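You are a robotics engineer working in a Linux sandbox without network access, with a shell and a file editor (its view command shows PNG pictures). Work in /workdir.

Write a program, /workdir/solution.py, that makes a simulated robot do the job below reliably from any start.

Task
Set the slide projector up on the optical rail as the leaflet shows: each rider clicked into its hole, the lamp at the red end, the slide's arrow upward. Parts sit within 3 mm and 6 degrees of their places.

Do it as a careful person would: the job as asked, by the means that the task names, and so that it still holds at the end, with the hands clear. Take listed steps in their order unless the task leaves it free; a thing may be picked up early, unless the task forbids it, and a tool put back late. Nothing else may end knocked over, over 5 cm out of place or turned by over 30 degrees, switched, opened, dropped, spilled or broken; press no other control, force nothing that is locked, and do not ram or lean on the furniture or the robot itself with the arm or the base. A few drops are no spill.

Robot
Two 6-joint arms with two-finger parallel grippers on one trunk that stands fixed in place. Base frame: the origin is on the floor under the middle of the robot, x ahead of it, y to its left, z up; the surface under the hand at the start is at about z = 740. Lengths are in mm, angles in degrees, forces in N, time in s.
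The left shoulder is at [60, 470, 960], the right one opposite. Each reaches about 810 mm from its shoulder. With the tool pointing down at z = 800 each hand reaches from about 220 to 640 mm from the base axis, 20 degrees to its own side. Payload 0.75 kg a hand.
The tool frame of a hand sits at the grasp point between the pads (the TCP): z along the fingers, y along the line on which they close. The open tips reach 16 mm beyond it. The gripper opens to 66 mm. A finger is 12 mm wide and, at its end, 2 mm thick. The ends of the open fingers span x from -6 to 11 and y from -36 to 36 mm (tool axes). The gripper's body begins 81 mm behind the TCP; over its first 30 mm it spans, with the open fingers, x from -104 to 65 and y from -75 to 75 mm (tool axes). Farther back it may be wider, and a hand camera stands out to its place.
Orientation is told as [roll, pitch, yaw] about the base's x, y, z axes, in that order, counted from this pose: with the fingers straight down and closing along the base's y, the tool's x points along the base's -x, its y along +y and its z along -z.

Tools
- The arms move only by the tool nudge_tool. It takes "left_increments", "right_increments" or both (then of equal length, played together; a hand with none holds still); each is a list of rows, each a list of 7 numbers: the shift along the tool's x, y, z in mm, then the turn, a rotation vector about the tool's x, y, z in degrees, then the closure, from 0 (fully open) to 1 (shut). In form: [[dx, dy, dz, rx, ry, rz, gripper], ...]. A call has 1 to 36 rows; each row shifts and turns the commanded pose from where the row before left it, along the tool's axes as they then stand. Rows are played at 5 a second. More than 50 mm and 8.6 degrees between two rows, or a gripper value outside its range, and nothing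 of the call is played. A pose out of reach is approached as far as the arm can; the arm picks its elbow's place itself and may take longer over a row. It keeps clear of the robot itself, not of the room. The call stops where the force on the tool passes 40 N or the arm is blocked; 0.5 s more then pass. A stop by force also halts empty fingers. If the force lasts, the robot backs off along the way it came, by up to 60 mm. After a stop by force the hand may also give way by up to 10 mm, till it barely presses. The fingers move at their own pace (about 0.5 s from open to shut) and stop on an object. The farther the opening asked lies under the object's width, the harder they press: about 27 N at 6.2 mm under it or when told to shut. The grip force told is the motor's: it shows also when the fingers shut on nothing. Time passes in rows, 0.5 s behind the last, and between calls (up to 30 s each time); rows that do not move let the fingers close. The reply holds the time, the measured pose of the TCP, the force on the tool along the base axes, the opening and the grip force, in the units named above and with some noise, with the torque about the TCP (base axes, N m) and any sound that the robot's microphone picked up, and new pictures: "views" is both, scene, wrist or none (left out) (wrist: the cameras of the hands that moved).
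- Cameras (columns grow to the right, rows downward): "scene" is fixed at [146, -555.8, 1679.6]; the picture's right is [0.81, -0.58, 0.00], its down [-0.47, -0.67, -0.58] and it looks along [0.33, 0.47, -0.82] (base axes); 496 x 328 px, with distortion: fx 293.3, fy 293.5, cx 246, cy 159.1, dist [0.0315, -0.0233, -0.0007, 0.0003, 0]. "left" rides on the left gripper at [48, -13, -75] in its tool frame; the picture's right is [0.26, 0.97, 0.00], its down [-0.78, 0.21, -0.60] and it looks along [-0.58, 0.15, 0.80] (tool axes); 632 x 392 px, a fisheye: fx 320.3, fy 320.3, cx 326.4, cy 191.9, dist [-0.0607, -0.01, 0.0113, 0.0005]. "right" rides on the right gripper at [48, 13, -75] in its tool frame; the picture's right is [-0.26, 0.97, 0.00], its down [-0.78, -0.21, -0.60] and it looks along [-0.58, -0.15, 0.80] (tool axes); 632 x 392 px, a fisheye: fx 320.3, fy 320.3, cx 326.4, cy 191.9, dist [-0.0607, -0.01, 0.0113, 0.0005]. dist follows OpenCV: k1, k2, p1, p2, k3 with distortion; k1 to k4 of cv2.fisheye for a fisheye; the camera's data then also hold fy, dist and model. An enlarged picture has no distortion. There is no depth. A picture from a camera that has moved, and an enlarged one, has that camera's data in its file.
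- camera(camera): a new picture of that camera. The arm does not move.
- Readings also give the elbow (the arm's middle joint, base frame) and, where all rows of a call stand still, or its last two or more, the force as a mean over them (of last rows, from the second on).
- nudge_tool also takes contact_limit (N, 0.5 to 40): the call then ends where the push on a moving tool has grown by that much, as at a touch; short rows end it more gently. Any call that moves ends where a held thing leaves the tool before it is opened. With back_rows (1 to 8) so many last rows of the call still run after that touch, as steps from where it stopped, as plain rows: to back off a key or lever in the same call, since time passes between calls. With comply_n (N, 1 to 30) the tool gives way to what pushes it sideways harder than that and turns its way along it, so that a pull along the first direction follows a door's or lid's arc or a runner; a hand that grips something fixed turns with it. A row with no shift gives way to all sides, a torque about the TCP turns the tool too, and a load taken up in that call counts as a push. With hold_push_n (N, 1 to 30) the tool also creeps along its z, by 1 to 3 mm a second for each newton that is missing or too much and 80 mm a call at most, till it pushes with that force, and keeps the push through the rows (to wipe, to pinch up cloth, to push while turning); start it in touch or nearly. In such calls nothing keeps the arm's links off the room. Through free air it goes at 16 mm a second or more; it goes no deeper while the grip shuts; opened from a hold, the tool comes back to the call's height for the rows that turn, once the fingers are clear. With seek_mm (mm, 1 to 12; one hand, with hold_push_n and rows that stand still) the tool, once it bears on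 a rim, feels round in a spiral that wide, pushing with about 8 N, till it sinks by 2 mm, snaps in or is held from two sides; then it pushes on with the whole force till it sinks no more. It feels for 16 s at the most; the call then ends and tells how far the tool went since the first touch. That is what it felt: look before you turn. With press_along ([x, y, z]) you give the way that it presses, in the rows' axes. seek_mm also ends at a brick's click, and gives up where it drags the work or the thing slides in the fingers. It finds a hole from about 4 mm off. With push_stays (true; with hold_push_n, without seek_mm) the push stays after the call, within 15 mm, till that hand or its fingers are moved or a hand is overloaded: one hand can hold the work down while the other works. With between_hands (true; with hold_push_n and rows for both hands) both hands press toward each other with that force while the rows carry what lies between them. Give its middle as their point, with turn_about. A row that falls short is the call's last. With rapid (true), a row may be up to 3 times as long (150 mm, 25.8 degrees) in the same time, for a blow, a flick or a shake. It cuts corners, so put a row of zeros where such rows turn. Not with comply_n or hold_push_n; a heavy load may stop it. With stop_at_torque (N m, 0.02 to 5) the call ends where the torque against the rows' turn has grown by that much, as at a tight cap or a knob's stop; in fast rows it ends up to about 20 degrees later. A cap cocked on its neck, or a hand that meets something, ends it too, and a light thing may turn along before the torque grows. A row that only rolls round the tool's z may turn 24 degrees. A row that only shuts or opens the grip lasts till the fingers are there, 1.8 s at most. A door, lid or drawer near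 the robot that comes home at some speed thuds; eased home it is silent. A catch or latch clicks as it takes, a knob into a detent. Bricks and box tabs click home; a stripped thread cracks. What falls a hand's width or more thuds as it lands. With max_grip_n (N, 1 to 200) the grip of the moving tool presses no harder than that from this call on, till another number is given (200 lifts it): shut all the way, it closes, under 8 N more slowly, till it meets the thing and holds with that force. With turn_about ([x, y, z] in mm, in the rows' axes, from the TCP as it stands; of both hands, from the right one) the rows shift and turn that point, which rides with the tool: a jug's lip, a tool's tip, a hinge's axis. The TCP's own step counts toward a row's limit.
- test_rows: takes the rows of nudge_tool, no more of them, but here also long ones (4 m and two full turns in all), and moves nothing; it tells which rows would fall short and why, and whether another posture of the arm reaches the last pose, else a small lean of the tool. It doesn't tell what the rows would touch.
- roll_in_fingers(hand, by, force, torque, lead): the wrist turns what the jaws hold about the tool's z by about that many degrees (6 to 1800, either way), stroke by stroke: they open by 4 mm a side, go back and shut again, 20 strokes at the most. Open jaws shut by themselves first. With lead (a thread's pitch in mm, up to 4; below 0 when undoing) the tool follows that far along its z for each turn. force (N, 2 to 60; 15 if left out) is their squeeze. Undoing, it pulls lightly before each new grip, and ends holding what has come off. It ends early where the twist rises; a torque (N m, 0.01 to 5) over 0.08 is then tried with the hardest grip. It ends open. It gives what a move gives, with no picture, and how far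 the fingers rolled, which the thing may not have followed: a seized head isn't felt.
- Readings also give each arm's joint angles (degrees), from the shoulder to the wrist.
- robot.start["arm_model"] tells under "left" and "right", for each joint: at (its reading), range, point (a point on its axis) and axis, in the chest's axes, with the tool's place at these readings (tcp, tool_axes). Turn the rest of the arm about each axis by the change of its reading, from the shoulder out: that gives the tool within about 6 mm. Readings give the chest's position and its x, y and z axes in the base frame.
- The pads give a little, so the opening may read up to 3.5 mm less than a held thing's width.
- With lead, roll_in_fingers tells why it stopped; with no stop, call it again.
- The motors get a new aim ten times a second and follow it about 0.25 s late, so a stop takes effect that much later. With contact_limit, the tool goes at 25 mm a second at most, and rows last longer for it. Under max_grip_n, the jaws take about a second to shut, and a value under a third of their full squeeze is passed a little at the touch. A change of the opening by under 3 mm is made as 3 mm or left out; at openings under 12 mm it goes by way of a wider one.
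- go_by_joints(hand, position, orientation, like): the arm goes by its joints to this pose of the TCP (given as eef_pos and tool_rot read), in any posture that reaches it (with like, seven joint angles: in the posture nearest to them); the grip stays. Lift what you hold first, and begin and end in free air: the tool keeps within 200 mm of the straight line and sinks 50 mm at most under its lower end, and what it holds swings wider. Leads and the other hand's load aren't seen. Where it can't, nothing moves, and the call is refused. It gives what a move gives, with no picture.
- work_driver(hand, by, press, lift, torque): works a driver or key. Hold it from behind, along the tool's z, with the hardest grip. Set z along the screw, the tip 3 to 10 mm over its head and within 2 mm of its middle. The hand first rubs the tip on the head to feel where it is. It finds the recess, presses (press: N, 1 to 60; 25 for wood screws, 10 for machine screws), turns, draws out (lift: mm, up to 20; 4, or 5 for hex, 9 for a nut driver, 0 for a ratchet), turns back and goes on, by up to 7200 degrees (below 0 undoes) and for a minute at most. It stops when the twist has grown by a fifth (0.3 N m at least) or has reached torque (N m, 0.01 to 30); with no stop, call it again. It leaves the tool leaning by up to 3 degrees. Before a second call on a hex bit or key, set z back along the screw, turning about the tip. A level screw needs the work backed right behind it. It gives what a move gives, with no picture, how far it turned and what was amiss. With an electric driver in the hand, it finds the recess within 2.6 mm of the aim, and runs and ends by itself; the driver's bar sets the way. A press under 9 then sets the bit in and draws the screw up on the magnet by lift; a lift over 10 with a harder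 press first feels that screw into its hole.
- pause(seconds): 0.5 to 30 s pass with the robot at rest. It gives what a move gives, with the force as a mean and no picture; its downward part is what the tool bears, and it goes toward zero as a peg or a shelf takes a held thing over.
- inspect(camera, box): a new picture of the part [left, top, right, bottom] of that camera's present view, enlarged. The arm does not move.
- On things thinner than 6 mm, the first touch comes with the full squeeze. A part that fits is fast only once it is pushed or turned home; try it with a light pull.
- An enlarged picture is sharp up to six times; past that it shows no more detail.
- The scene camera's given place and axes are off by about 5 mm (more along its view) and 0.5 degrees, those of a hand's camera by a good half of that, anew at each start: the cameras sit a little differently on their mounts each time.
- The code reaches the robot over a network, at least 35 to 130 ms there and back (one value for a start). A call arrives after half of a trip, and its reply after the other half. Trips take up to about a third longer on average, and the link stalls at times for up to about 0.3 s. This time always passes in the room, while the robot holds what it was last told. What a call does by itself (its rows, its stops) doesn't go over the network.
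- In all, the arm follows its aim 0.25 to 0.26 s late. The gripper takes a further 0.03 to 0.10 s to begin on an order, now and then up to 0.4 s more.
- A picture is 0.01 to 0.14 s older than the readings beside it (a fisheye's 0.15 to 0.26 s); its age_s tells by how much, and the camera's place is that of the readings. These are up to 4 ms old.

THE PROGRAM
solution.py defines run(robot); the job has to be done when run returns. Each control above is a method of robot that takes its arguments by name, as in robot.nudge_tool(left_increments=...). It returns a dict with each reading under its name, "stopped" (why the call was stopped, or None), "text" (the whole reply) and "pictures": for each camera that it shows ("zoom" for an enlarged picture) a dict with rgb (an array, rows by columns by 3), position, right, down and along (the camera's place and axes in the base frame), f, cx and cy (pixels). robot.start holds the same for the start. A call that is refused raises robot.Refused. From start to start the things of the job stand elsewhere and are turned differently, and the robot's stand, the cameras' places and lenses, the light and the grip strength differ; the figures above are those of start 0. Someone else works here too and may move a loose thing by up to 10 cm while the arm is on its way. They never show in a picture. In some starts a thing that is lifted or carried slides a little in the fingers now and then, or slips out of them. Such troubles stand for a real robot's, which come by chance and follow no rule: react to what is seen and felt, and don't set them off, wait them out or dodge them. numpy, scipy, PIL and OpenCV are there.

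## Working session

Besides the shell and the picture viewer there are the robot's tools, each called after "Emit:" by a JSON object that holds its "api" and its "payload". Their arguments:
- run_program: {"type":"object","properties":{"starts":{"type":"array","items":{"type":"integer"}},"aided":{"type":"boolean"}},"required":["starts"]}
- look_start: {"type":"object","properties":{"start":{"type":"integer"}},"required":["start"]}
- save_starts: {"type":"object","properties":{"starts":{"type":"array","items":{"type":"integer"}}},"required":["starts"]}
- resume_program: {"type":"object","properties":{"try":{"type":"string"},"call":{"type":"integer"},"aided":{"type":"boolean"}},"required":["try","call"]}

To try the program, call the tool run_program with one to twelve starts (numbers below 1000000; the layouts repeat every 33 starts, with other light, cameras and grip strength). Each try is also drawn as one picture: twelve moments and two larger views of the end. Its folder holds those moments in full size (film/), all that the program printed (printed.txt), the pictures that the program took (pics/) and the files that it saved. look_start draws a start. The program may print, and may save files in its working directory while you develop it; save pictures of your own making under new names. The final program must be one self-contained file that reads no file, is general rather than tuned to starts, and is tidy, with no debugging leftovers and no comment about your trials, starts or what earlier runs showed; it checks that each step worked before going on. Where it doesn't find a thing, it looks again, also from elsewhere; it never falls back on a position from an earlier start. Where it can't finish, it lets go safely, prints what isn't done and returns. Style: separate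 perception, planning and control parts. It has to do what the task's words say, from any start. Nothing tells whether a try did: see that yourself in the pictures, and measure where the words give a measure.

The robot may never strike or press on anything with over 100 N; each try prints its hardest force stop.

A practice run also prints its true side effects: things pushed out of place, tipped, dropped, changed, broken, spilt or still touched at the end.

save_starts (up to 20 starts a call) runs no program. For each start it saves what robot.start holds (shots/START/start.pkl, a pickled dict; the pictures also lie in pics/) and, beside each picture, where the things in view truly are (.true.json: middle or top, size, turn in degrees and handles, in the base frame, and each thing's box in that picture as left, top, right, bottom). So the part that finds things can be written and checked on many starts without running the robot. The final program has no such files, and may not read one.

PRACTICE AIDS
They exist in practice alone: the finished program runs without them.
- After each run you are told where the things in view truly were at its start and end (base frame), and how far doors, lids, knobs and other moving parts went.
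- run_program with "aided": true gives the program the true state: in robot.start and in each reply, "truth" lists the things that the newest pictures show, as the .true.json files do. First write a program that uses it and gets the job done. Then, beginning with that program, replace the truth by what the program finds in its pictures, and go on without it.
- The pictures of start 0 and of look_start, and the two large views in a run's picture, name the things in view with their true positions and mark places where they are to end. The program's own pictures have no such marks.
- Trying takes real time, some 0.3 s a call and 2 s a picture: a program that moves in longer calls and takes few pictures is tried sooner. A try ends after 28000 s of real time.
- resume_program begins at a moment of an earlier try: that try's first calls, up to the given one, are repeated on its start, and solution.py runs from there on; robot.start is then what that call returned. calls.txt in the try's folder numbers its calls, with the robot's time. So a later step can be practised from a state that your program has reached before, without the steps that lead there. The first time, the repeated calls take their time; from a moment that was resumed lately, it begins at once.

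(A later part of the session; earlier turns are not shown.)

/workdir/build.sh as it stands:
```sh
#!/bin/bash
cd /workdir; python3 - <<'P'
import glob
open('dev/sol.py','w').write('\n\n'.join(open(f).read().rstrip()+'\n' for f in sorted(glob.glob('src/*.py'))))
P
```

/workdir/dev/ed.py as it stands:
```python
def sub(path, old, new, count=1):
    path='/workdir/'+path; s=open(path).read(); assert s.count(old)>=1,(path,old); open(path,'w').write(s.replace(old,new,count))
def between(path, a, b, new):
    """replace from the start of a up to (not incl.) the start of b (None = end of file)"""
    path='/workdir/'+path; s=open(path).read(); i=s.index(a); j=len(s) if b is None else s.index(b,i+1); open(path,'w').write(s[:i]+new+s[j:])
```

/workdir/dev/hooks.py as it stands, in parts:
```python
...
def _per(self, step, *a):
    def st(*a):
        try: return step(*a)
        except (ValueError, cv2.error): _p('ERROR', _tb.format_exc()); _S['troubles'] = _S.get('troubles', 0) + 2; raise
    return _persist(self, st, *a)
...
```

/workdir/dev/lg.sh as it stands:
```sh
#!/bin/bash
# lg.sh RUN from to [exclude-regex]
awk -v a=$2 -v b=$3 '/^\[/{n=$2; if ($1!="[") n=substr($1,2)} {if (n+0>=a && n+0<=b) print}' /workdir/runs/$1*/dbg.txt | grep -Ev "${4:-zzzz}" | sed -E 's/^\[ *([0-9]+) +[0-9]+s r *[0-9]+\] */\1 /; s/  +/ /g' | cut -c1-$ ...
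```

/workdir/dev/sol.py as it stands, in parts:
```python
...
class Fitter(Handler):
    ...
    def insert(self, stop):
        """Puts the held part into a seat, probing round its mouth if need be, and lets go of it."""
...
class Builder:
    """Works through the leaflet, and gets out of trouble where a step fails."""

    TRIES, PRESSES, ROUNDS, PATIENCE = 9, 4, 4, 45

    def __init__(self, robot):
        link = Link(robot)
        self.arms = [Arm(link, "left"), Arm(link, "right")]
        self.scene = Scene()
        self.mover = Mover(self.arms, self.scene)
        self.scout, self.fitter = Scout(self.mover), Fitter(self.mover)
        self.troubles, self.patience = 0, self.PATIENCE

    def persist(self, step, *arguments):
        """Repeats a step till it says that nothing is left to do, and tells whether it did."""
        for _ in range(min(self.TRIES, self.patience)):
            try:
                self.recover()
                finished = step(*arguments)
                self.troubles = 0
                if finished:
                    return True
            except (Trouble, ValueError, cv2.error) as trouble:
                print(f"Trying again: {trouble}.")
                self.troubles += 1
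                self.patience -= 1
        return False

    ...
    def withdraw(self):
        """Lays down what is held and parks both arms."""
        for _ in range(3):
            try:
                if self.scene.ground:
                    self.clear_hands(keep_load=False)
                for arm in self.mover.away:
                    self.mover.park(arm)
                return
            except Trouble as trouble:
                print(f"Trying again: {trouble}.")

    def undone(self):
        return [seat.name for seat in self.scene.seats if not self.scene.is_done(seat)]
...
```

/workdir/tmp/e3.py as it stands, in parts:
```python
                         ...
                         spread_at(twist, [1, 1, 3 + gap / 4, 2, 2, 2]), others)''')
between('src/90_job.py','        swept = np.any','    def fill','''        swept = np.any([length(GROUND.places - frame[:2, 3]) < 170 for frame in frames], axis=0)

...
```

```bash
cd /workdir && grep -c "did not close right on the lamp" runs/02[6-9]_*/printed.txt runs/03[0456]_*/printed.txt | grep -v ":0"; for r in $(grep -l "did not close right on the lamp" runs/03[0456]_*/printed.txt | cut -d/ -f2); do echo == $r; for n in $(grep "did not close right on the lamp" runs/$r/dbg.txt | sed -E 's/^\[ *([0-9]+).*/\1/'); do W=190 dev/lg.sh $r $((n-18)) $((n+18)) "travel"; done; done
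```

```text
runs/026_start134/printed.txt:1
runs/027_start149/printed.txt:1
runs/028_start177/printed.txt:1
runs/028_start197/printed.txt:1
runs/029_start234/printed.txt:1
runs/030_start245/printed.txt:1
runs/034_start250/printed.txt:1
runs/035_start264/printed.txt:1
== 030_start245
322 match #322 lamp sup 0.82 n 169 col 0.75 [-0. -0. -0. 0. -0.1 0.1]
322 match #322 lamp sup 0.82 n 169 col 0.75 [ 6. 0. -0. 0. -0.1 0.1]
322 match #322 lamp sup 0.36 n 173 col 0.67 [10.7 -0.6 2.6 -1.3 -3.8 -0.7]
324 inch z776.9 [-0.2 0.1 1.5] F [ 1.6 -1.2 0.6]
325 inch z769.9 [-0.2 0. 0.1] F [ 0.6 -1.1 0.3]
326 inch z764.9 [-0.4 -0.3 1.9] F [-3.1 3.1 5.3]
327 fingers 66 -> 66.0
328 plan lamp [493. 0.3 767.4] 2.8 right pinch 1 slant 45 q [ 34 54 71 60 43 -98] -> lamp at station 1 right pinch 1 slant -45 q [53 36 87 56 31 99]
331 match #331 lamp sup 0.81 n 182 col 0.66 [-1. 0.6 -0.1 -0.2 0.4 -0. ]
333 inch z780.7 [-1. -0.9 -1.2] F [-6.3 -3.4 2.8]
334 inch z771.6 [-0.5 1.2 0.8] F [-5.7 -4.3 1.6]
335 inch z765.2 [ 0.8 -1.2 0.3] F [-7.4 -3.6 2.2]
336 inch z761.7 [-0.4 1.1 0.6] F [-5.3 -4.5 4. ]
337 fingers 0 -> 55.6
338 fingers 66 -> 66.0
339 TROUBLE the fingers did not close right on the lamp
339 plan lamp [492.2 0.5 766.7] 3.0 right pinch 2 slant 45 q [ 33 52 73 60 43 -98] -> lamp at station 1 right pinch 2 slant -45 q [52 35 88 56 32 99]
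341 match #341 lamp sup 0.86 n 179 col 0.66 [-0.5 -0.7 0.1 -0.1 0.1 -0. ]
343 inch z787.4 [-0.3 -0.3 -0.7] F [-5.6 -3.9 2.4]
344 inch z778.2 [ 0.2 -0.2 -1.2] F [-5.8 -4.7 3.3]
345 inch z771.8 [ 0.1 -0. 0.6] F [-5.4 -4.6 3. ]
346 inch z768.3 [ 1.2 -0.2 0.2] F [-6.5 -4. 1.9]
347 fingers 0 -> 49.2
347 gripped 49.2 pad [ 3.2 -1.2 83.2]
348 inch z774.0 [-0.3 -0.2 -5.5] F [-0.6 -0.9 -5.2]
349 inch z782.6 [-0.4 -0.1 -1.2] F [ 1.1 1.1 -4.6]
350 inch z791.3 [-0.6 0. -0.7] F [ 0.9 1. -5.2]
351 match #351 lamp sup 0.75 n 127 col 0.59 [ 0.5 0.4 0.2 1.1 -0.1 -0.2]
351 match #351 lamp sup 0.74 n 128 col 0.59 [ 6.6 0.3 0.3 1. -0.2 -0.1]
351 match #351 lamp sup 0.38 n 162 col 0.64 [-4.2 -1. 0.2 0.1 2.2 0.1]
351 plan lamp [494.1 0.9 793.1] held 1.8 right pinch 2 slant 43 q [ 34 50 70 53 47 -90] -> lamp at station 1 right pinch 2 slant -45 q [52 35 88 57 33 99]
353 match #353 lamp sup 0.72 n 119 col 0.44 [-0.9 -0.3 0.2 -0. 0.7 -0.3]
353 match #353 lamp sup 0.61 n 127 col 0.40 [-1.2 -3.3 -1.5 -1.3 0. 0.6]
353 match #353 lamp sup 0.62 n 127 col 0.39 [-1.1 -3.3 4.3 -1.3 -0.1 0.7]
353 match #353 assembly sup 0.89 n 149 [ 0.6 1.7 1.5 0.3 -0. -0.2]
355 match #355 lamp sup 0.74 n 125 col 0.52 [ 0.6 0.5 -0. 0.2 -0.4 0.2]
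355 match #355 lamp sup 0.74 n 125 col 0.52 [ 0.6 0.5 5.9 0.2 -0.4 0.2]
355 match #355 lamp sup 0.59 n 134 col 0.46 [ 0.2 -1.6 4.4 -0.6 -0.7 0.3]
355 match #355 assembly sup 0.93 n 64 [ 0.1 0.6 -0.2 0. 0. 0.1]
356 inch z811.2 [ 0.2 -0.1 -0.9] F [0.7 0.2 1.3]
357 inch z807.3 [-0.2 -0.6 -1.2] F [-1.2 -2.7 0.8]
== 034_start250
347 inch z775.1 [-1.5 1.5 -3.1] F [-4.9 5.6 0.2]
348 inch z768.1 [ 2.3 -2.3 2.7] F [-8.1 8.8 -0.7]
349 inch z763.1 [ 0.9 -0.7 1.7] F [ 8.7 -10. 1.1]
350 fingers 66 -> 65.9
351 plan lamp [515.1 71.1 766.2] 4.7 right pinch 2 slant 29 q [ 54 62 46 -15 45 33] -> lamp at station 1 right pinch 2 slant -60 q [46 47 74 74 52 72]
354 match #354 lamp sup 0.78 n 182 col 0.67 [ 0.7 -1.5 -0.1 -0.3 -0.6 1.3]
356 inch z791.7 [ 0.2 1.3 -0.9] F [-5.5 -7.5 1.8]
357 inch z780.5 [0.7 1.6 1. ] F [-6.3 -7.9 1.6]
358 inch z772.7 [0.7 0.7 1.7] F [-6.1 -8.8 0.5]
359 inch z768.4 [-1. -1.9 -2. ] F [-4.6 -6.2 1.9]
360 inch z768.4 [3.3 4.8 5.1] F [ -5.6 -10. 2.3]
361 inch z768.4 [1.8 2.4 2.1] F [ 6.3 8.8 -2.9]
362 fingers 0 -> 57.4
363 fingers 66 -> 65.9
364 TROUBLE the fingers did not close right on the lamp
364 plan lamp [515.8 70.1 766.4] 5.4 right pinch 4 slant 45 q [ 55 59 56 -39 29 54] -> lamp at station 1 right pinch 4 slant -45 q [48 47 71 53 50 89]
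366 match #366 lamp sup 0.76 n 179 col 0.62 [ 0.4 0.7 0.4 -0.2 0.1 0.1]
368 match #368 lamp sup 0.77 n 167 col 0.60 [ 0. 0.1 0.2 0. -0. -0. ]
369 inch z808.1 [-0.9 1. -0.6] F [-3.9 -7. 1. ]
370 inch z802.5 [ 0.3 -0.4 -0.7] F [-4.9 -7.8 1.5]
371 inch z796.8 [ 1.6 -0.5 0.2] F [-3.8 -7.5 1.6]
372 inch z791.9 [ 1.1 -0.4 -0. ] F [-3.8 -7.9 1.6]
373 inch z786.9 [ 0.2 -0.9 0. ] F [-4.9 -6.8 2.3]
374 fingers 0 -> 59.2
374 gripped 59.2 pad [21. -0.8 58.3]
375 inch z774.6 [-0.2 0.8 -1.8] F [ 0.4 0. -3.6]
376 inch z783.2 [-1.3 -2.2 -5.9] F [ 5.5 10.2 -4.2]
377 inch z791.9 [ 0.5 0.4 -1.1] F [ 0.7 0.9 -4.5]
378 match #378 lamp sup 0.73 n 171 col 0.58 [-0.2 -0.9 0.6 -0.1 0.1 -0.2]
378 match #378 lamp sup 0.73 n 171 col 0.59 [ 5.8 -0.9 0.8 -0.1 0.1 -0.2]
378 match #378 lamp sup 0.32 n 166 col 0.77 [-4.8 1.4 2.6 1. 4.3 -1.7]
378 plan lamp [516. 70. 793.6] held 1.7 right pinch 4 slant 43 q [ 55 57 52 -31 35 45] -> lamp at station 1 right pinch 4 slant -45 q [48 46 71 53 50 88]
380 match #380 lamp sup 0.69 n 162 col 0.46 [-0.3 0.3 0.3 0.4 0.2 -0.3]
380 match #380 lamp sup 0.69 n 164 col 0.46 [-0.3 0.2 6.2 0.3 0.2 -0.2]
380 match #380 lamp sup 0.57 n 145 col 0.52 [-0.8 -0.8 7.8 0.6 -0.6 -0.4]
380 match #380 assembly sup 0.77 n 200 [-0.4 -0.6 0.5 0.5 -0.1 -0. ]
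382 match #382 lamp sup 0.76 n 172 col 0.50 [ 0.3 -0. 0. -0.1 -0.1 0. ]
382 match #382 lamp sup 0.73 n 174 col 0.49 [ 0.4 -0.4 5.2 -0.5 -0.4 0.3]
382 match #382 lamp sup 0.45 n 192 col 0.50 [-1.7 -1.1 -0.2 -1.2 1.8 -0.1]
382 match #382 assembly sup 0.82 n 178 [ 0.3 0.3 -0.3 0.1 -0.1 -0.1]
== 035_start264
376 match #376 lamp sup 0.76 n 167 col 0.81 [ 0. -0. -0. -0.1 -0. -0.1]
376 match #376 lamp sup 0.76 n 167 col 0.81 [ 6. -0. -0.1 -0.1 -0. -0.1]
376 match #376 lamp sup 0.53 n 170 col 0.72 [12. -0.1 0.8 -0.4 -2.4 0. ]
378 inch z777.2 [ 1.3 -0.8 -0.1] F [-7.8 9.2 0.5]
379 inch z770.2 [ 1.6 -0.7 1.6] F [ 3.7 -4.1 0.2]
380 inch z765.2 [ 1.3 -0.1 1.3] F [ 2.2 -4.9 0.3]
381 fingers 66 -> 66.1
382 plan lamp [471.4 -57.7 767.3] 2.7 right pinch 1 slant 45 q [ 27 62 54 48 73 -111] -> lamp at station 1 right pinch 1 slant -45 q [ 51 37 86 56 31 100]
385 match #385 lamp sup 0.86 n 179 col 0.54 [-0.9 0.1 -0.4 0.3 0.1 -0.2]
387 inch z780.6 [-1.2 3.1 1.6] F [ 0.5 -0.6 2.3]
388 inch z771.4 [-1.9 1.5 0. ] F [-4.9 -2.2 2.4]
389 inch z765.0 [-1.9 0.5 -2. ] F [-6.5 -3.2 2.5]
390 inch z761.5 [ 0.3 -0.4 0.9] F [ 0.4 -1.1 2.1]
391 fingers 0 -> 52.8
392 fingers 66 -> 65.8
393 TROUBLE the fingers did not close right on the lamp
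393 plan lamp [471.3 -57.2 766.5] 3.4 right pinch 2 slant 45 q [ 27 62 53 47 75 -111] -> lamp at station 1 right pinch 2 slant -45 q [ 51 35 87 56 32 100]
395 match #395 lamp sup 0.90 n 182 col 0.54 [-0.4 0.7 -0.1 -0.6 0. -0. ]
397 inch z787.2 [ 1.6 1.3 -0. ] F [-8.2 -2.9 1.7]
398 inch z778.1 [2. 1.8 1.7] F [1.5 0.6 1.6]
399 inch z771.7 [ 0.4 -0.2 0.3] F [-7.8 -4.3 2. ]
400 inch z768.2 [ 1.4 -1.7 0.6] F [-8.1 -4.3 2.7]
401 inch z768.2 [0.7 0.5 1. ] F [-8.3 -3.9 2. ]
402 fingers 0 -> 49.3
402 gripped 49.3 pad [ 4. -0.8 82.9]
403 inch z774.3 [3.3 1.7 1.6] F [-6.2 -2.8 -1.1]
404 inch z782.9 [1.9 0.9 4.3] F [10.9 6. -5. ]
405 inch z791.6 [0.4 0.2 1.5] F [ 9.7 4.9 -4.9]
406 match #406 lamp sup 0.77 n 125 col 0.47 [ 0.2 1.7 -0.1 1.7 0.2 -0.4]
406 match #406 lamp sup 0.81 n 125 col 0.49 [ 6.4 1.2 -0.4 1.4 -0.3 -0.1]
406 match #406 lamp sup 0.41 n 150 col 0.88 [-1.6 -2.9 -0.8 -1.4 2.4 0.6]
406 plan lamp [471.9 -56.4 794.2] held 1.8 right pinch 2 slant 45 q [ 27 59 52 46 77 -107] -> lamp at station 1 right pinch 2 slant -45 q [ 50 36 87 56 33 100]
408 match #408 lamp sup 0.80 n 109 col 0.37 [-4.3 -0.4 0.7 -0.2 3.1 -0.1]
408 match #408 lamp sup 0.64 n 120 col 0.40 [-4.1 -2.6 -1.4 -2.4 2. 1.3]
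408 match #408 lamp sup 0.57 n 125 col 0.39 [-3.9 -3.1 4.1 -1.5 1.8 0.5]
408 match #408 assembly sup 0.88 n 145 [-0.1 0.8 1. 0.2 -0. -0.3]
410 match #410 lamp sup 0.78 n 118 col 0.47 [ 1.1 0.4 -0.3 0.1 -0.9 -0.1]
410 match #410 lamp sup 0.78 n 118 col 0.46 [ 1.2 0.3 5.6 0.1 -1. 0. ]
410 match #410 lamp sup 0.57 n 126 col 0.39 [ 1.2 -1.2 3.4 0.4 -1.5 -0.2]
410 match #410 assembly sup 0.92 n 85 [ 0.2 0.3 0.4 -0.1 0.2 0.3]
411 inch z811.7 [-1.1 -1.5 -0.9] F [-3.7 -5.1 0.1]
```

```bash
cd /workdir && python3 - <<'P'
import sys; sys.path.insert(0,'dev')
from ed import sub
sub('src/90_job.py','''    TRIES, PRESSES, ROUNDS, PATIENCE = 9, 4, 4, 45
''','''    TRIES, PRESSES, ROUNDS, PATIENCE = 9, 4, 4, 45
    MISHAPS = (Trouble, ValueError, LookupError, cv2.error)
''')
sub('src/90_job.py','except (Trouble, ValueError, cv2.error) as trouble:','except self.MISHAPS as trouble:')
sub('src/90_job.py','''            except Trouble as trouble:
                print(f"Trying again: {trouble}.")

    def undone''','''            except self.MISHAPS as trouble:
                print(f"Trying again: {trouble}.")

    def undone''')
P
sed -i 's/except (ValueError, cv2.error): _p/except (ValueError, LookupError, cv2.error): _p/' dev/hooks.py
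./build.sh && cp dev/sol.py solution.py && python3 dev/flake.py; python3 -c "import solution" && wc -l solution.py && awk 'length>120' solution.py | wc -l; rm -rf tmp/src_037; cp -r src tmp/src_037
```

```text
unused ['_']
unknown attrs ['Refused', 'accumulate', 'as_matrix', 'as_rotvec', 'sliding_window_view', 'stride_tricks']
unused local stop_costs {'row'}
long lines [] lines 2526
2526 solution.py
0
```

Emit:
{"api": "run_program", "payload": {"starts": [280,281,282,283,284,285,286,287,288,289,290,291]}}

```text
start 280: the program ran to its end; ended at 990 s after 725 calls; force stops 0; side effects: none; picture: runs/037_start280/film.png
truly, at the start (base frame, mm): optical rail middle [500.0, 24.0, 757.0], turned -91.0 degrees; green lamp house middle [571.0, 502.0, 767.0], turned 180.0 degrees; black mount holder middle [603.0, 267.0, 787.0], turned -90.0 degrees; black mount holder middle [603.0, 342.0, 787.0], turned -90.0 degrees; black mount holder middle [595.0, -271.0, 787.0], turned -88.0 degrees; white screen middle [586.0, -427.0, 805.0], turned -88.0 degrees; yellow filter middle [603.0, 422.0, 774.0], turned -90.0 degrees; blue condenser lens middle [411.0, -434.0, 774.0], turned -88.0 degrees; orange arrow slide middle [408.0, -354.0, 774.0], turned -88.0 degrees; red projection lens middle [558.0, -348.0, 774.0], turned -88.0 degrees; grey rider middle [364.0, 139.0, 759.0], turned -131.0 degrees; grey rider middle [468.0, 236.0, 768.0], turned 134.0 degrees; grey rider middle [377.0, 302.0, 768.0], turned -11.0 degrees; grey rider middle [321.0, -336.0, 763.0], turned -67.0 degrees; grey rider middle [428.0, -303.0, 768.0], turned 90.0 degrees; left optics parts board middle [503.0, 342.0, 753.0], turned -90.0 degrees
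truly, at the end (base frame, mm): optical rail middle [394.0, -41.0, 757.0], turned -90.0 degrees; green lamp house middle [392.0, 92.0, 826.0], turned -91.0 degrees; black mount holder middle [394.0, 28.0, 818.0], turned -91.0 degrees; black mount holder middle [394.0, -24.0, 818.0], turned -91.0 degrees; black mount holder middle [394.0, -87.0, 818.0], turned -90.0 degrees; white screen middle [395.0, -184.0, 836.0], turned -89.0 degrees; yellow filter middle [392.0, 72.0, 847.0], turned -91.0 degrees; blue condenser lens middle [393.0, 28.0, 847.0], turned -91.0 degrees; orange arrow slide middle [394.0, -24.0, 847.0], turned -91.0 degrees; grey rider middle [393.0, 93.0, 781.0], turned 89.0 degrees; grey rider middle [394.0, 28.0, 781.0], turned -90.0 degrees; grey rider middle [394.0, -87.0, 781.0], turned -90.0 degrees; grey rider middle [394.0, -24.0, 781.0], turned 90.0 degrees; right optics parts board middle [502.0, -349.0, 753.0], turned -88.0 degrees; left optics parts board middle [506.0, 342.0, 753.0], turned -91.0 degrees
Trying again: the rider is not where it was.
The projector is set up.

start 281: the program ran to its end; ended at 1069 s after 745 calls; force stops 0; side effects: none; picture: runs/037_start281/film.png
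truly, at the start (base frame, mm): optical rail middle [428.0, -32.0, 757.0], turned -89.0 degrees; green lamp house middle [335.0, 391.0, 776.0], turned -84.0 degrees; black mount holder middle [553.0, 263.0, 787.0], turned -91.0 degrees; black mount holder middle [555.0, 338.0, 787.0], turned -91.0 degrees; black mount holder middle [546.0, -278.0, 787.0], turned -90.0 degrees; white screen middle [532.0, -433.0, 805.0], turned -90.0 degrees; yellow filter middle [556.0, 418.0, 774.0], turned -91.0 degrees; blue condenser lens middle [357.0, -434.0, 774.0], turned -90.0 degrees; orange arrow slide middle [357.0, -354.0, 774.0], turned -90.0 degrees; red projection lens middle [507.0, -353.0, 774.0], turned -90.0 degrees; grey rider middle [300.0, 202.0, 763.0], turned -55.0 degrees; grey rider middle [381.0, 177.0, 756.0], turned -114.0 degrees; grey rider middle [356.0, 304.0, 768.0], turned 166.0 degrees; grey rider middle [328.0, -145.0, 759.0], turned 17.0 degrees; grey rider middle [456.0, -283.0, 768.0], turned -24.0 degrees; left optics parts board middle [455.0, 340.0, 753.0], turned -91.0 degrees
truly, at the end (base frame, mm): optical rail middle [358.0, -74.0, 757.0], turned -90.0 degrees; green lamp house middle [358.0, 59.0, 826.0], turned -90.0 degrees; black mount holder middle [358.0, -56.0, 818.0], turned -91.0 degrees; black mount holder middle [358.0, -5.0, 818.0], turned -91.0 degrees; black mount holder middle [358.0, -120.0, 818.0], turned -90.0 degrees; white screen middle [358.0, -218.0, 836.0], turned -90.0 degrees; yellow filter middle [358.0, 40.0, 847.0], turned -90.0 degrees; blue condenser lens middle [358.0, -5.0, 847.0], turned -91.0 degrees; orange arrow slide middle [358.0, -56.0, 847.0], turned -91.0 degrees; red projection lens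 middle [358.0, -120.0, 847.0], turned -90.0 degrees; grey rider middle [358.0, -5.0, 781.0], turned 91.0 degrees; grey rider middle [358.0, -57.0, 781.0], turned -89.0 degrees; grey rider middle [358.0, 60.0, 781.0], turned 91.0 degrees; grey rider middle [358.0, -120.0, 781.0], turned -90.0 degrees; grey rider middle [358.0, -218.0, 781.0], turned -90.0 degrees; right optics parts board middle [451.0, -352.0, 753.0], turned -90.0 degrees
The projector is set up.

start 282: the program ran to its end; ended at 917 s after 683 calls; force stops 0; side effects: none; picture: runs/037_start282/film.png
truly, at the start (base frame, mm): optical rail middle [427.0, -57.0, 757.0], turned 146.0 degrees; green lamp house middle [436.0, 543.0, 767.0], turned 79.0 degrees; black mount holder middle [537.0, 201.0, 787.0], turned -92.0 degrees; black mount holder middle [539.0, 276.0, 787.0], turned -92.0 degrees; black mount holder middle [559.0, -313.0, 787.0], turned -91.0 degrees; white screen middle [541.0, -467.0, 805.0], turned -91.0 degrees; yellow filter middle [541.0, 356.0, 774.0], turned -92.0 degrees; blue condenser lens middle [366.0, -464.0, 774.0], turned -91.0 degrees; orange arrow slide middle [367.0, -384.0, 774.0], turned -91.0 degrees; red projection lens middle [517.0, -387.0, 774.0], turned -91.0 degrees; grey rider middle [355.0, 158.0, 765.0], turned 16.0 degrees; grey rider middle [462.0, 214.0, 768.0], turned -105.0 degrees; grey rider middle [339.0, 295.0, 768.0], turned 40.0 degrees; grey rider middle [346.0, -279.0, 768.0], turned 99.0 degrees; grey rider middle [450.0, -301.0, 768.0], turned -136.0 degrees; left optics parts board middle [439.0, 279.0, 753.0], turned -92.0 degrees
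truly, at the end (base frame, mm): optical rail middle [353.0, -88.0, 757.0], turned -91.0 degrees; green lamp house middle [355.0, 46.0, 826.0], turned -90.0 degrees; black mount holder middle [355.0, -18.0, 818.0], turned -90.0 degrees; black mount holder middle [354.0, -70.0, 818.0], turned -91.0 degrees; black mount holder middle [352.0, -133.0, 818.0], turned -91.0 degrees; white screen middle [351.0, -231.0, 836.0], turned -90.0 degrees; yellow filter middle [355.0, 26.0, 847.0], turned -91.0 degrees; blue condenser lens middle [355.0, -18.0, 847.0], turned -90.0 degrees; orange arrow slide middle [354.0, -70.0, 847.0], turned -91.0 degrees; red projection lens middle [353.0, -133.0, 847.0], turned -91.0 degrees; grey rider middle [353.0, -70.0, 781.0], turned 89.0 degrees; grey rider middle [355.0, 47.0, 781.0], turned -90.0 degrees; grey rider middle [354.0, -18.0, 781.0], turned 90.0 degrees; grey rider middle [351.0, -231.0, 781.0], turned 90.0 degrees; grey rider middle [352.0, -133.0, 781.0], turned -91.0 degrees; right optics parts board middle [455.0, -385.0, 753.0], turned -91.0 degrees
The projector is set up.

start 283: the program ran to its end; ended at 848 s after 626 calls; force stops 0; side effects: none; picture: runs/037_start283/film.png
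truly, at the start (base frame, mm): optical rail middle [413.0, -39.0, 757.0], turned 84.0 degrees; green lamp house middle [440.0, 553.0, 767.0], turned -42.0 degrees; black mount holder middle [553.0, 217.0, 787.0], turned -90.0 degrees; black mount holder middle [553.0, 292.0, 787.0], turned -90.0 degrees; black mount holder middle [553.0, -277.0, 787.0], turned -90.0 degrees; white screen middle [538.0, -432.0, 805.0], turned -90.0 degrees; yellow filter middle [553.0, 372.0, 774.0], turned -90.0 degrees; blue condenser lens middle [363.0, -432.0, 774.0], turned -90.0 degrees; orange arrow slide middle [363.0, -352.0, 774.0], turned -90.0 degrees; red projection lens middle [513.0, -352.0, 774.0], turned -90.0 degrees; grey rider middle [319.0, 175.0, 768.0], turned 103.0 degrees; grey rider middle [390.0, 169.0, 765.0], turned -175.0 degrees; grey rider middle [364.0, 287.0, 768.0], turned 179.0 degrees; grey rider middle [274.0, -285.0, 763.0], turned 85.0 degrees; grey rider middle [472.0, -283.0, 768.0], turned 96.0 degrees; left optics parts board middle [453.0, 292.0, 753.0], turned -90.0 degrees
truly, at the end (base frame, mm): optical rail middle [408.0, -57.0, 757.0], turned -90.0 degrees; green lamp house middle [409.0, 76.0, 826.0], turned -90.0 degrees; black mount holder middle [408.0, -40.0, 818.0], turned -90.0 degrees; black mount holder middle [409.0, 12.0, 818.0], turned -91.0 degrees; black mount holder middle [408.0, -103.0, 818.0], turned -90.0 degrees; white screen middle [408.0, -201.0, 836.0], turned -90.0 degrees; yellow filter middle [409.0, 57.0, 847.0], turned -90.0 degrees; blue condenser lens middle [408.0, 12.0, 847.0], turned -91.0 degrees; orange arrow slide middle [408.0, -40.0, 847.0], turned -90.0 degrees; red projection lens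 middle [408.0, -102.0, 847.0], turned -90.0 degrees; grey rider middle [409.0, 77.0, 781.0], turned 90.0 degrees; grey rider middle [408.0, -40.0, 781.0], turned -89.0 degrees; grey rider middle [408.0, 12.0, 781.0], turned 90.0 degrees; grey rider middle [408.0, -103.0, 781.0], turned 91.0 degrees; grey rider middle [408.0, -201.0, 781.0], turned 90.0 degrees; right optics parts board middle [456.0, -352.0, 753.0], turned -90.0 degrees
The projector is set up.

start 284: the program ran to its end; ended at 841 s after 618 calls; force stops 0; side effects: none; picture: runs/037_start284/film.png
truly, at the start (base frame, mm): optical rail middle [500.0, 14.0, 757.0], turned -80.0 degrees; green lamp house middle [636.0, 526.0, 767.0], turned 56.0 degrees; black mount holder middle [594.0, 282.0, 787.0], turned -86.0 degrees; black mount holder middle [589.0, 357.0, 787.0], turned -86.0 degrees; black mount holder middle [622.0, -255.0, 787.0], turned -83.0 degrees; white screen middle [625.0, -411.0, 805.0], turned -83.0 degrees; yellow filter middle [583.0, 437.0, 774.0], turned -86.0 degrees; blue condenser lens middle [451.0, -431.0, 774.0], turned -83.0 degrees; orange arrow slide middle [442.0, -352.0, 774.0], turned -83.0 degrees; red projection lens middle [591.0, -334.0, 774.0], turned -83.0 degrees; grey rider middle [353.0, 148.0, 759.0], turned -32.0 degrees; grey rider middle [426.0, 279.0, 768.0], turned -89.0 degrees; grey rider middle [370.0, 326.0, 768.0], turned -86.0 degrees; grey rider middle [407.0, -318.0, 768.0], turned 82.0 degrees; grey rider middle [477.0, -245.0, 768.0], turned 122.0 degrees; left optics parts board middle [489.0, 350.0, 753.0], turned -86.0 degrees
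truly, at the end (base frame, mm): optical rail middle [387.0, -61.0, 757.0], turned -91.0 degrees; green lamp house middle [389.0, 73.0, 826.0], turned -91.0 degrees; black mount holder middle [387.0, -43.0, 818.0], turned -92.0 degrees; black mount holder middle [388.0, 9.0, 818.0], turned -92.0 degrees; black mount holder middle [386.0, -106.0, 818.0], turned -91.0 degrees; white screen middle [384.0, -204.0, 836.0], turned -91.0 degrees; yellow filter middle [389.0, 53.0, 847.0], turned -91.0 degrees; blue condenser lens middle [389.0, 9.0, 847.0], turned -92.0 degrees; orange arrow slide middle [387.0, -44.0, 847.0], turned -92.0 degrees; red projection lens middle [386.0, -106.0, 847.0], turned -91.0 degrees; grey rider middle [387.0, -43.0, 781.0], turned -92.0 degrees; grey rider middle [389.0, 74.0, 781.0], turned -90.0 degrees; grey rider middle [388.0, 9.0, 781.0], turned -90.0 degrees; grey rider middle [384.0, -204.0, 781.0], turned 89.0 degrees; grey rider middle [386.0, -106.0, 781.0], turned 89.0 degrees; left optics parts board middle [490.0, 350.0, 753.0], turned -86.0 degrees
The projector is set up.

start 285: the program ran to its end; ended at 979 s after 719 calls; force stops 0; side effects: none; picture: runs/037_start285/film.png
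truly, at the start (base frame, mm): optical rail middle [525.0, 11.0, 757.0], turned 13.0 degrees; green lamp house middle [573.0, 249.0, 776.0], turned -68.0 degrees; black mount holder middle [643.0, 294.0, 787.0], turned -90.0 degrees; black mount holder middle [642.0, 369.0, 787.0], turned -90.0 degrees; black mount holder middle [695.0, -271.0, 787.0], turned -93.0 degrees; white screen middle [671.0, -424.0, 805.0], turned -93.0 degrees; yellow filter middle [642.0, 449.0, 774.0], turned -90.0 degrees; blue condenser lens middle [496.0, -414.0, 774.0], turned -93.0 degrees; orange arrow slide middle [501.0, -334.0, 774.0], turned -93.0 degrees; red projection lens middle [650.0, -343.0, 774.0], turned -93.0 degrees; grey rider middle [431.0, 222.0, 764.0], turned -125.0 degrees; grey rider middle [469.0, 330.0, 768.0], turned -109.0 degrees; grey rider middle [383.0, 388.0, 765.0], turned 93.0 degrees; grey rider middle [429.0, -146.0, 759.0], turned -127.0 degrees; grey rider middle [565.0, -231.0, 768.0], turned -23.0 degrees; left optics parts board middle [542.0, 369.0, 753.0], turned -90.0 degrees
truly, at the end (base frame, mm): optical rail middle [421.0, -44.0, 757.0], turned -91.0 degrees; green lamp house middle [422.0, 89.0, 826.0], turned -92.0 degrees; black mount holder middle [422.0, -27.0, 818.0], turned -91.0 degrees; black mount holder middle [423.0, 25.0, 818.0], turned -90.0 degrees; black mount holder middle [421.0, -90.0, 818.0], turned -90.0 degrees; white screen middle [420.0, -188.0, 836.0], turned -90.0 degrees; yellow filter middle [422.0, 69.0, 847.0], turned -92.0 degrees; blue condenser lens middle [423.0, 25.0, 847.0], turned -90.0 degrees; orange arrow slide middle [422.0, -27.0, 847.0], turned -91.0 degrees; red projection lens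 middle [421.0, -90.0, 847.0], turned -90.0 degrees; grey rider middle [422.0, 25.0, 781.0], turned -90.0 degrees; grey rider middle [423.0, 90.0, 781.0], turned -91.0 degrees; grey rider middle [421.0, -27.0, 781.0], turned -91.0 degrees; grey rider middle [419.0, -188.0, 781.0], turned -91.0 degrees; grey rider middle [421.0, -90.0, 781.0], turned -90.0 degrees; left optics parts board middle [545.0, 367.0, 753.0], turned -90.0 degrees
Trying again: the fingers did not close right on the lamp.
The projector is set up.

start 286: the program ran to its end; ended at 836 s after 642 calls; force stops 0; side effects: none; picture: runs/037_start286/film.png
truly, at the start (base frame, mm): optical rail middle [455.0, -21.0, 757.0], turned -95.0 degrees; green lamp house middle [632.0, 567.0, 767.0], turned 77.0 degrees; black mount holder middle [553.0, 217.0, 787.0], turned -90.0 degrees; black mount holder middle [553.0, 292.0, 787.0], turned -90.0 degrees; black mount holder middle [569.0, -311.0, 787.0], turned -89.0 degrees; white screen middle [556.0, -466.0, 805.0], turned -89.0 degrees; yellow filter middle [553.0, 372.0, 774.0], turned -90.0 degrees; blue condenser lens middle [381.0, -468.0, 774.0], turned -89.0 degrees; orange arrow slide middle [380.0, -388.0, 774.0], turned -89.0 degrees; red projection lens middle [530.0, -387.0, 774.0], turned -89.0 degrees; grey rider middle [322.0, 158.0, 763.0], turned -157.0 degrees; grey rider middle [443.0, 211.0, 768.0], turned -14.0 degrees; grey rider middle [379.0, 257.0, 768.0], turned 79.0 degrees; grey rider middle [327.0, -319.0, 768.0], turned 128.0 degrees; grey rider middle [454.0, -265.0, 765.0], turned 163.0 degrees; left optics parts board middle [453.0, 292.0, 753.0], turned -90.0 degrees
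truly, at the end (base frame, mm): optical rail middle [350.0, -97.0, 757.0], turned -89.0 degrees; green lamp house middle [349.0, 37.0, 826.0], turned -89.0 degrees; black mount holder middle [349.0, -79.0, 818.0], turned -90.0 degrees; black mount holder middle [350.0, -27.0, 818.0], turned -89.0 degrees; black mount holder middle [351.0, -142.0, 818.0], turned -89.0 degrees; white screen middle [352.0, -240.0, 836.0], turned -89.0 degrees; yellow filter middle [350.0, 18.0, 847.0], turned -89.0 degrees; blue condenser lens middle [350.0, -28.0, 847.0], turned -89.0 degrees; orange arrow slide middle [349.0, -80.0, 847.0], turned -90.0 degrees; red projection lens middle [351.0, -143.0, 847.0], turned -90.0 degrees; grey rider middle [350.0, -79.0, 781.0], turned -89.0 degrees; grey rider middle [350.0, -27.0, 781.0], turned -88.0 degrees; grey rider middle [349.0, 38.0, 781.0], turned 91.0 degrees; grey rider middle [351.0, -142.0, 781.0], turned 91.0 degrees; grey rider middle [352.0, -240.0, 781.0], turned 91.0 degrees; right optics parts board middle [476.0, -387.0, 753.0], turned -89.0 degrees
The projector is set up.

start 287: the program ran to its end; ended at 1115 s after 855 calls; force stops 0; side effects: none; picture: runs/037_start287/film.png
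truly, at the start (base frame, mm): optical rail middle [539.0, 40.0, 757.0], turned -132.0 degrees; green lamp house middle [768.0, 321.0, 767.0], turned -161.0 degrees; black mount holder middle [640.0, 274.0, 787.0], turned -93.0 degrees; black mount holder middle [645.0, 349.0, 787.0], turned -93.0 degrees; black mount holder middle [653.0, -227.0, 787.0], turned -90.0 degrees; white screen middle [638.0, -382.0, 805.0], turned -90.0 degrees; yellow filter middle [650.0, 428.0, 774.0], turned -93.0 degrees; blue condenser lens middle [463.0, -382.0, 774.0], turned -90.0 degrees; orange arrow slide middle [463.0, -302.0, 774.0], turned -90.0 degrees; red projection lens middle [613.0, -302.0, 774.0], turned -90.0 degrees; grey rider middle [364.0, 346.0, 759.0], turned -6.0 degrees; grey rider middle [475.0, 278.0, 768.0], turned 61.0 degrees; grey rider middle [390.0, 439.0, 765.0], turned 112.0 degrees; grey rider middle [435.0, -156.0, 763.0], turned -108.0 degrees; grey rider middle [565.0, -219.0, 768.0], turned 39.0 degrees; left optics parts board middle [545.0, 355.0, 753.0], turned -93.0 degrees
truly, at the end (base frame, mm): optical rail middle [427.0, -22.0, 757.0], turned -94.0 degrees; green lamp house middle [436.0, 112.0, 826.0], turned -94.0 degrees; black mount holder middle [432.0, 48.0, 818.0], turned -94.0 degrees; black mount holder middle [428.0, -4.0, 818.0], turned 86.0 degrees; black mount holder middle [424.0, -67.0, 818.0], turned -94.0 degrees; white screen middle [417.0, -165.0, 836.0], turned -94.0 degrees; yellow filter middle [435.0, 92.0, 848.0], turned -94.0 degrees; blue condenser lens middle [432.0, 48.0, 847.0], turned -94.0 degrees; orange arrow slide middle [429.0, -4.0, 847.0], turned -94.0 degrees; red projection lens middle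 [424.0, -67.0, 847.0], turned -94.0 degrees; grey rider middle [432.0, 48.0, 781.0], turned -94.0 degrees; grey rider middle [436.0, 113.0, 781.0], turned 86.0 degrees; grey rider middle [428.0, -4.0, 781.0], turned -94.0 degrees; grey rider middle [417.0, -165.0, 781.0], turned -93.0 degrees; grey rider middle [424.0, -67.0, 781.0], turned 86.0 degrees; left optics parts board middle [551.0, 354.0, 753.0], turned -93.0 degrees
The projector is set up.

start 288: the program ran to its end; ended at 789 s after 620 calls; force stops 0; side effects: none; picture: runs/037_start288/film.png
truly, at the start (base frame, mm): optical rail middle [537.0, 11.0, 757.0], turned -84.0 degrees; green lamp house middle [427.0, 460.0, 795.0], turned -111.0 degrees; black mount holder middle [591.0, 282.0, 787.0], turned -92.0 degrees; black mount holder middle [593.0, 357.0, 787.0], turned -92.0 degrees; black mount holder middle [603.0, -227.0, 787.0], turned -90.0 degrees; white screen middle [588.0, -382.0, 805.0], turned -90.0 degrees; yellow filter middle [596.0, 437.0, 774.0], turned -92.0 degrees; blue condenser lens middle [413.0, -382.0, 774.0], turned -90.0 degrees; orange arrow slide middle [413.0, -302.0, 774.0], turned -90.0 degrees; red projection lens middle [563.0, -302.0, 774.0], turned -90.0 degrees; grey rider middle [387.0, 186.0, 759.0], turned -180.0 degrees; grey rider middle [484.0, 289.0, 768.0], turned -93.0 degrees; grey rider middle [311.0, 350.0, 759.0], turned 2.0 degrees; grey rider middle [323.0, -241.0, 763.0], turned 45.0 degrees; grey rider middle [445.0, -251.0, 768.0], turned 91.0 degrees; left optics parts board middle [493.0, 361.0, 753.0], turned -92.0 degrees
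truly, at the end (base frame, mm): optical rail middle [391.0, 0.0, 757.0], turned -91.0 degrees; green lamp house middle [393.0, 133.0, 826.0], turned -91.0 degrees; black mount holder middle [392.0, 69.0, 818.0], turned -92.0 degrees; black mount holder middle [391.0, 17.0, 818.0], turned -91.0 degrees; black mount holder middle [391.0, -46.0, 818.0], turned -91.0 degrees; white screen middle [390.0, -144.0, 836.0], turned -90.0 degrees; yellow filter middle [392.0, 113.0, 847.0], turned -92.0 degrees; blue condenser lens middle [391.0, 70.0, 847.0], turned -92.0 degrees; orange arrow slide middle [392.0, 17.0, 847.0], turned -91.0 degrees; red projection lens middle [391.0, -46.0, 847.0], turned -91.0 degrees; grey rider middle [391.0, 17.0, 781.0], turned -90.0 degrees; grey rider middle [393.0, 134.0, 781.0], turned -90.0 degrees; grey rider middle [392.0, 69.0, 781.0], turned 89.0 degrees; grey rider middle [391.0, -46.0, 781.0], turned 90.0 degrees; grey rider middle [390.0, -144.0, 781.0], turned 89.0 degrees; left optics parts board middle [494.0, 360.0, 753.0], turned -92.0 degrees
The projector is set up.

start 289: the program ran to its end; ended at 919 s after 694 calls; force stops 0; side effects: none; picture: runs/037_start289/film.png
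truly, at the start (base frame, mm): optical rail middle [471.0, 64.0, 757.0], turned 160.0 degrees; green lamp house middle [360.0, 487.0, 770.0], turned 88.0 degrees; black mount holder middle [590.0, 253.0, 787.0], turned -92.0 degrees; black mount holder middle [592.0, 328.0, 787.0], turned -92.0 degrees; black mount holder middle [603.0, -227.0, 787.0], turned -90.0 degrees; white screen middle [588.0, -382.0, 805.0], turned -90.0 degrees; yellow filter middle [595.0, 407.0, 774.0], turned -92.0 degrees; blue condenser lens middle [413.0, -382.0, 774.0], turned -90.0 degrees; orange arrow slide middle [413.0, -302.0, 774.0], turned -90.0 degrees; grey rider middle [389.0, 228.0, 768.0], turned 56.0 degrees; grey rider middle [510.0, 270.0, 768.0], turned 141.0 degrees; grey rider middle [329.0, 393.0, 763.0], turned -108.0 degrees; grey rider middle [369.0, -147.0, 759.0], turned 65.0 degrees; grey rider middle [480.0, -231.0, 768.0], turned 19.0 degrees; left optics parts board middle [493.0, 331.0, 753.0], turned -92.0 degrees
truly, at the end (base frame, mm): optical rail middle [394.0, 2.0, 757.0], turned -90.0 degrees; green lamp house middle [394.0, 136.0, 826.0], turned -92.0 degrees; black mount holder middle [394.0, 72.0, 818.0], turned -91.0 degrees; black mount holder middle [393.0, 20.0, 818.0], turned -91.0 degrees; white screen middle [393.0, -141.0, 836.0], turned -90.0 degrees; yellow filter middle [393.0, 116.0, 847.0], turned -92.0 degrees; blue condenser lens middle [393.0, 71.0, 847.0], turned -91.0 degrees; grey rider middle [394.0, 137.0, 781.0], turned 89.0 degrees; grey rider middle [394.0, 72.0, 781.0], turned 90.0 degrees; grey rider middle [394.0, 20.0, 781.0], turned 89.0 degrees; left optics parts board middle [499.0, 327.0, 753.0], turned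 -91.0 degrees; right optics parts board middle [508.0, -300.0, 753.0], turned -90.0 degrees
Trying again: the rider is not where it was.
The projector is set up.

start 290: the program ran to its end; ended at 598 s after 473 calls; force stops 0; side effects: optics rider0 is still touched; optics lamp is still touched; picture: runs/037_start290/film.png
truly, at the start (base frame, mm): optical rail middle [487.0, 5.0, 757.0], turned 51.0 degrees; green lamp house middle [475.0, 459.0, 776.0], turned 81.0 degrees; black mount holder middle [583.0, 247.0, 787.0], turned -93.0 degrees; black mount holder middle [587.0, 322.0, 787.0], turned -93.0 degrees; black mount holder middle [603.0, -227.0, 787.0], turned -90.0 degrees; white screen middle [588.0, -382.0, 805.0], turned -90.0 degrees; yellow filter middle [591.0, 402.0, 774.0], turned -93.0 degrees; blue condenser lens middle [413.0, -382.0, 774.0], turned -90.0 degrees; orange arrow slide middle [413.0, -302.0, 774.0], turned -90.0 degrees; red projection lens middle [563.0, -302.0, 774.0], turned -90.0 degrees; grey rider middle [377.0, 216.0, 768.0], turned -43.0 degrees; grey rider middle [446.0, 214.0, 768.0], turned -123.0 degrees; grey rider middle [373.0, 401.0, 768.0], turned -94.0 degrees; grey rider middle [363.0, -251.0, 768.0], turned 101.0 degrees; grey rider middle [432.0, -200.0, 768.0], turned 93.0 degrees; left optics parts board middle [487.0, 327.0, 753.0], turned -93.0 degrees
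truly, at the end (base frame, mm): optical rail middle [395.0, -4.0, 757.0], turned -77.0 degrees; green lamp house middle [364.0, 127.0, 826.0], turned -76.0 degrees; black mount holder middle [583.0, 247.0, 787.0], turned -93.0 degrees; black mount holder middle [587.0, 322.0, 787.0], turned -93.0 degrees; black mount holder middle [603.0, -227.0, 787.0], turned -90.0 degrees; white screen middle [588.0, -382.0, 805.0], turned -90.0 degrees; yellow filter middle [591.0, 402.0, 774.0], turned -93.0 degrees; blue condenser lens middle [413.0, -382.0, 774.0], turned -90.0 degrees; orange arrow slide middle [413.0, -302.0, 774.0], turned -90.0 degrees; red projection lens middle [563.0, -302.0, 774.0], turned -90.0 degrees; grey rider middle [364.0, 127.0, 781.0], turned -76.0 degrees; grey rider middle [379.0, 64.0, 781.0], turned -76.0 degrees; grey rider middle [391.0, 13.0, 781.0], turned -77.0 degrees; grey rider middle [427.0, -144.0, 781.0], turned 104.0 degrees; grey rider middle [405.0, -48.0, 781.0], turned 103.0 degrees; left optics parts board middle [487.0, 327.0, 753.0], turned -93.0 degrees
 again: the left arm fell short of its aim: out of reach.
Trying again: the left arm fell short of its aim: out of reach.
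Trying again: the left arm fell short of its aim: out of reach.
Trying again: the left arm fell short of its aim: out of reach.
Trying again: the left arm fell short of its aim: out of reach.
Trying again: the left arm fell short of its aim: out of reach.
Trying again: the left arm fell short of its aim: out of reach.
Trying again: go_by_joints was refused: it found no way there; nothing moved.
Trying again: the left arm fell short of its aim: out of reach.
Trying again: the left arm fell short of its aim: out of reach.
Trying again: the left arm fell short of its aim: out of reach.
Trying again: the left arm fell short of its aim: out of reach.
Trying again: the left arm fell short of its aim: out of reach.
Trying again: the left arm fell short of its aim: out of reach.
Trying again: the left arm fell short of its aim: out of reach.
Trying again: the left arm fell short of its aim: out of reach.
Trying again: the left arm fell short of its aim: out of reach.
Trying again: the left arm fell short of its aim: out of reach.
Trying again: the left arm fell short of its aim: out of reach.
Trying again: the left arm fell short of its aim: out of reach.
Trying again: the left arm fell short of its aim: out of reach.
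Trying again: the left arm fell short of its aim: out of reach.
Trying again: the left arm fell short of its aim: out of reach.
Trying again: the left arm fell short of its aim: out of reach.
Trying again: the left arm fell short of its aim: out of reach.
Trying again: the left arm fell short of its aim: out of reach.
Trying again: the left arm fell short of its aim: out of reach.
Trying again: the left arm fell short of its aim: out of reach.
Trying again: the left arm fell short of its aim: out of reach.
Trying again: the left arm fell short of its aim: out of reach.
Trying again: the left arm fell short of its aim: out of reach.
Trying again: the left arm fell short of its aim: out of reach.
Trying again: the left arm fell short of its aim: out of reach.
Trying again: the left arm fell short of its aim: out of reach.
Trying again: the left arm fell short of its aim: out of reach.
Trying again: the left arm fell short of its aim: out of reach.
Not done: holder at station 2, holder at station 3, holder at station 4, screen at station 5, yellow filter at station 1, blue lens at station 2, slide at station 3, red lens at station 4

start 291: the program ran to its end; ended at 788 s after 610 calls; force stops 0; side effects: none; picture: runs/037_start291/film.png
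truly, at the start (base frame, mm): optical rail middle [472.0, 7.0, 757.0], turned -92.0 degrees; green lamp house middle [577.0, 510.0, 769.0], turned 42.0 degrees; black mount holder middle [603.0, 267.0, 787.0], turned -90.0 degrees; black mount holder middle [603.0, 342.0, 787.0], turned -90.0 degrees; black mount holder middle [594.0, -272.0, 787.0], turned -91.0 degrees; white screen middle [577.0, -427.0, 805.0], turned -91.0 degrees; yellow filter middle [603.0, 422.0, 774.0], turned -90.0 degrees; blue condenser lens middle [402.0, -425.0, 774.0], turned -91.0 degrees; orange arrow slide middle [403.0, -345.0, 774.0], turned -91.0 degrees; red projection lens middle [553.0, -347.0, 774.0], turned -91.0 degrees; grey rider middle [364.0, 212.0, 763.0], turned 35.0 degrees; grey rider middle [506.0, 263.0, 768.0], turned 127.0 degrees; grey rider middle [430.0, 283.0, 768.0], turned -52.0 degrees; grey rider middle [327.0, -232.0, 763.0], turned 74.0 degrees; grey rider middle [443.0, -272.0, 768.0], turned -179.0 degrees; left optics parts board middle [503.0, 342.0, 753.0], turned -90.0 degrees
truly, at the end (base frame, mm): optical rail middle [389.0, -56.0, 757.0], turned -90.0 degrees; green lamp house middle [389.0, 78.0, 826.0], turned -91.0 degrees; black mount holder middle [389.0, -39.0, 818.0], turned -90.0 degrees; black mount holder middle [389.0, 14.0, 818.0], turned -90.0 degrees; black mount holder middle [389.0, -101.0, 818.0], turned -90.0 degrees; white screen middle [389.0, -200.0, 836.0], turned -90.0 degrees; yellow filter middle [388.0, 58.0, 847.0], turned -91.0 degrees; blue condenser lens middle [389.0, 14.0, 847.0], turned -90.0 degrees; orange arrow slide middle [389.0, -39.0, 847.0], turned -90.0 degrees; red projection lens middle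 [389.0, -101.0, 847.0], turned -90.0 degrees; grey rider middle [389.0, 13.0, 781.0], turned 90.0 degrees; grey rider middle [389.0, 79.0, 781.0], turned 90.0 degrees; grey rider middle [389.0, -39.0, 781.0], turned -91.0 degrees; grey rider middle [389.0, -102.0, 781.0], turned 90.0 degrees; grey rider middle [389.0, -200.0, 781.0], turned -91.0 degrees; right optics parts board middle [497.0, -345.0, 753.0], turned -91.0 degrees
Trying again: the fingers did not close right on the rider.
Trying again: the rider is not where it was.
The projector is set up.
```

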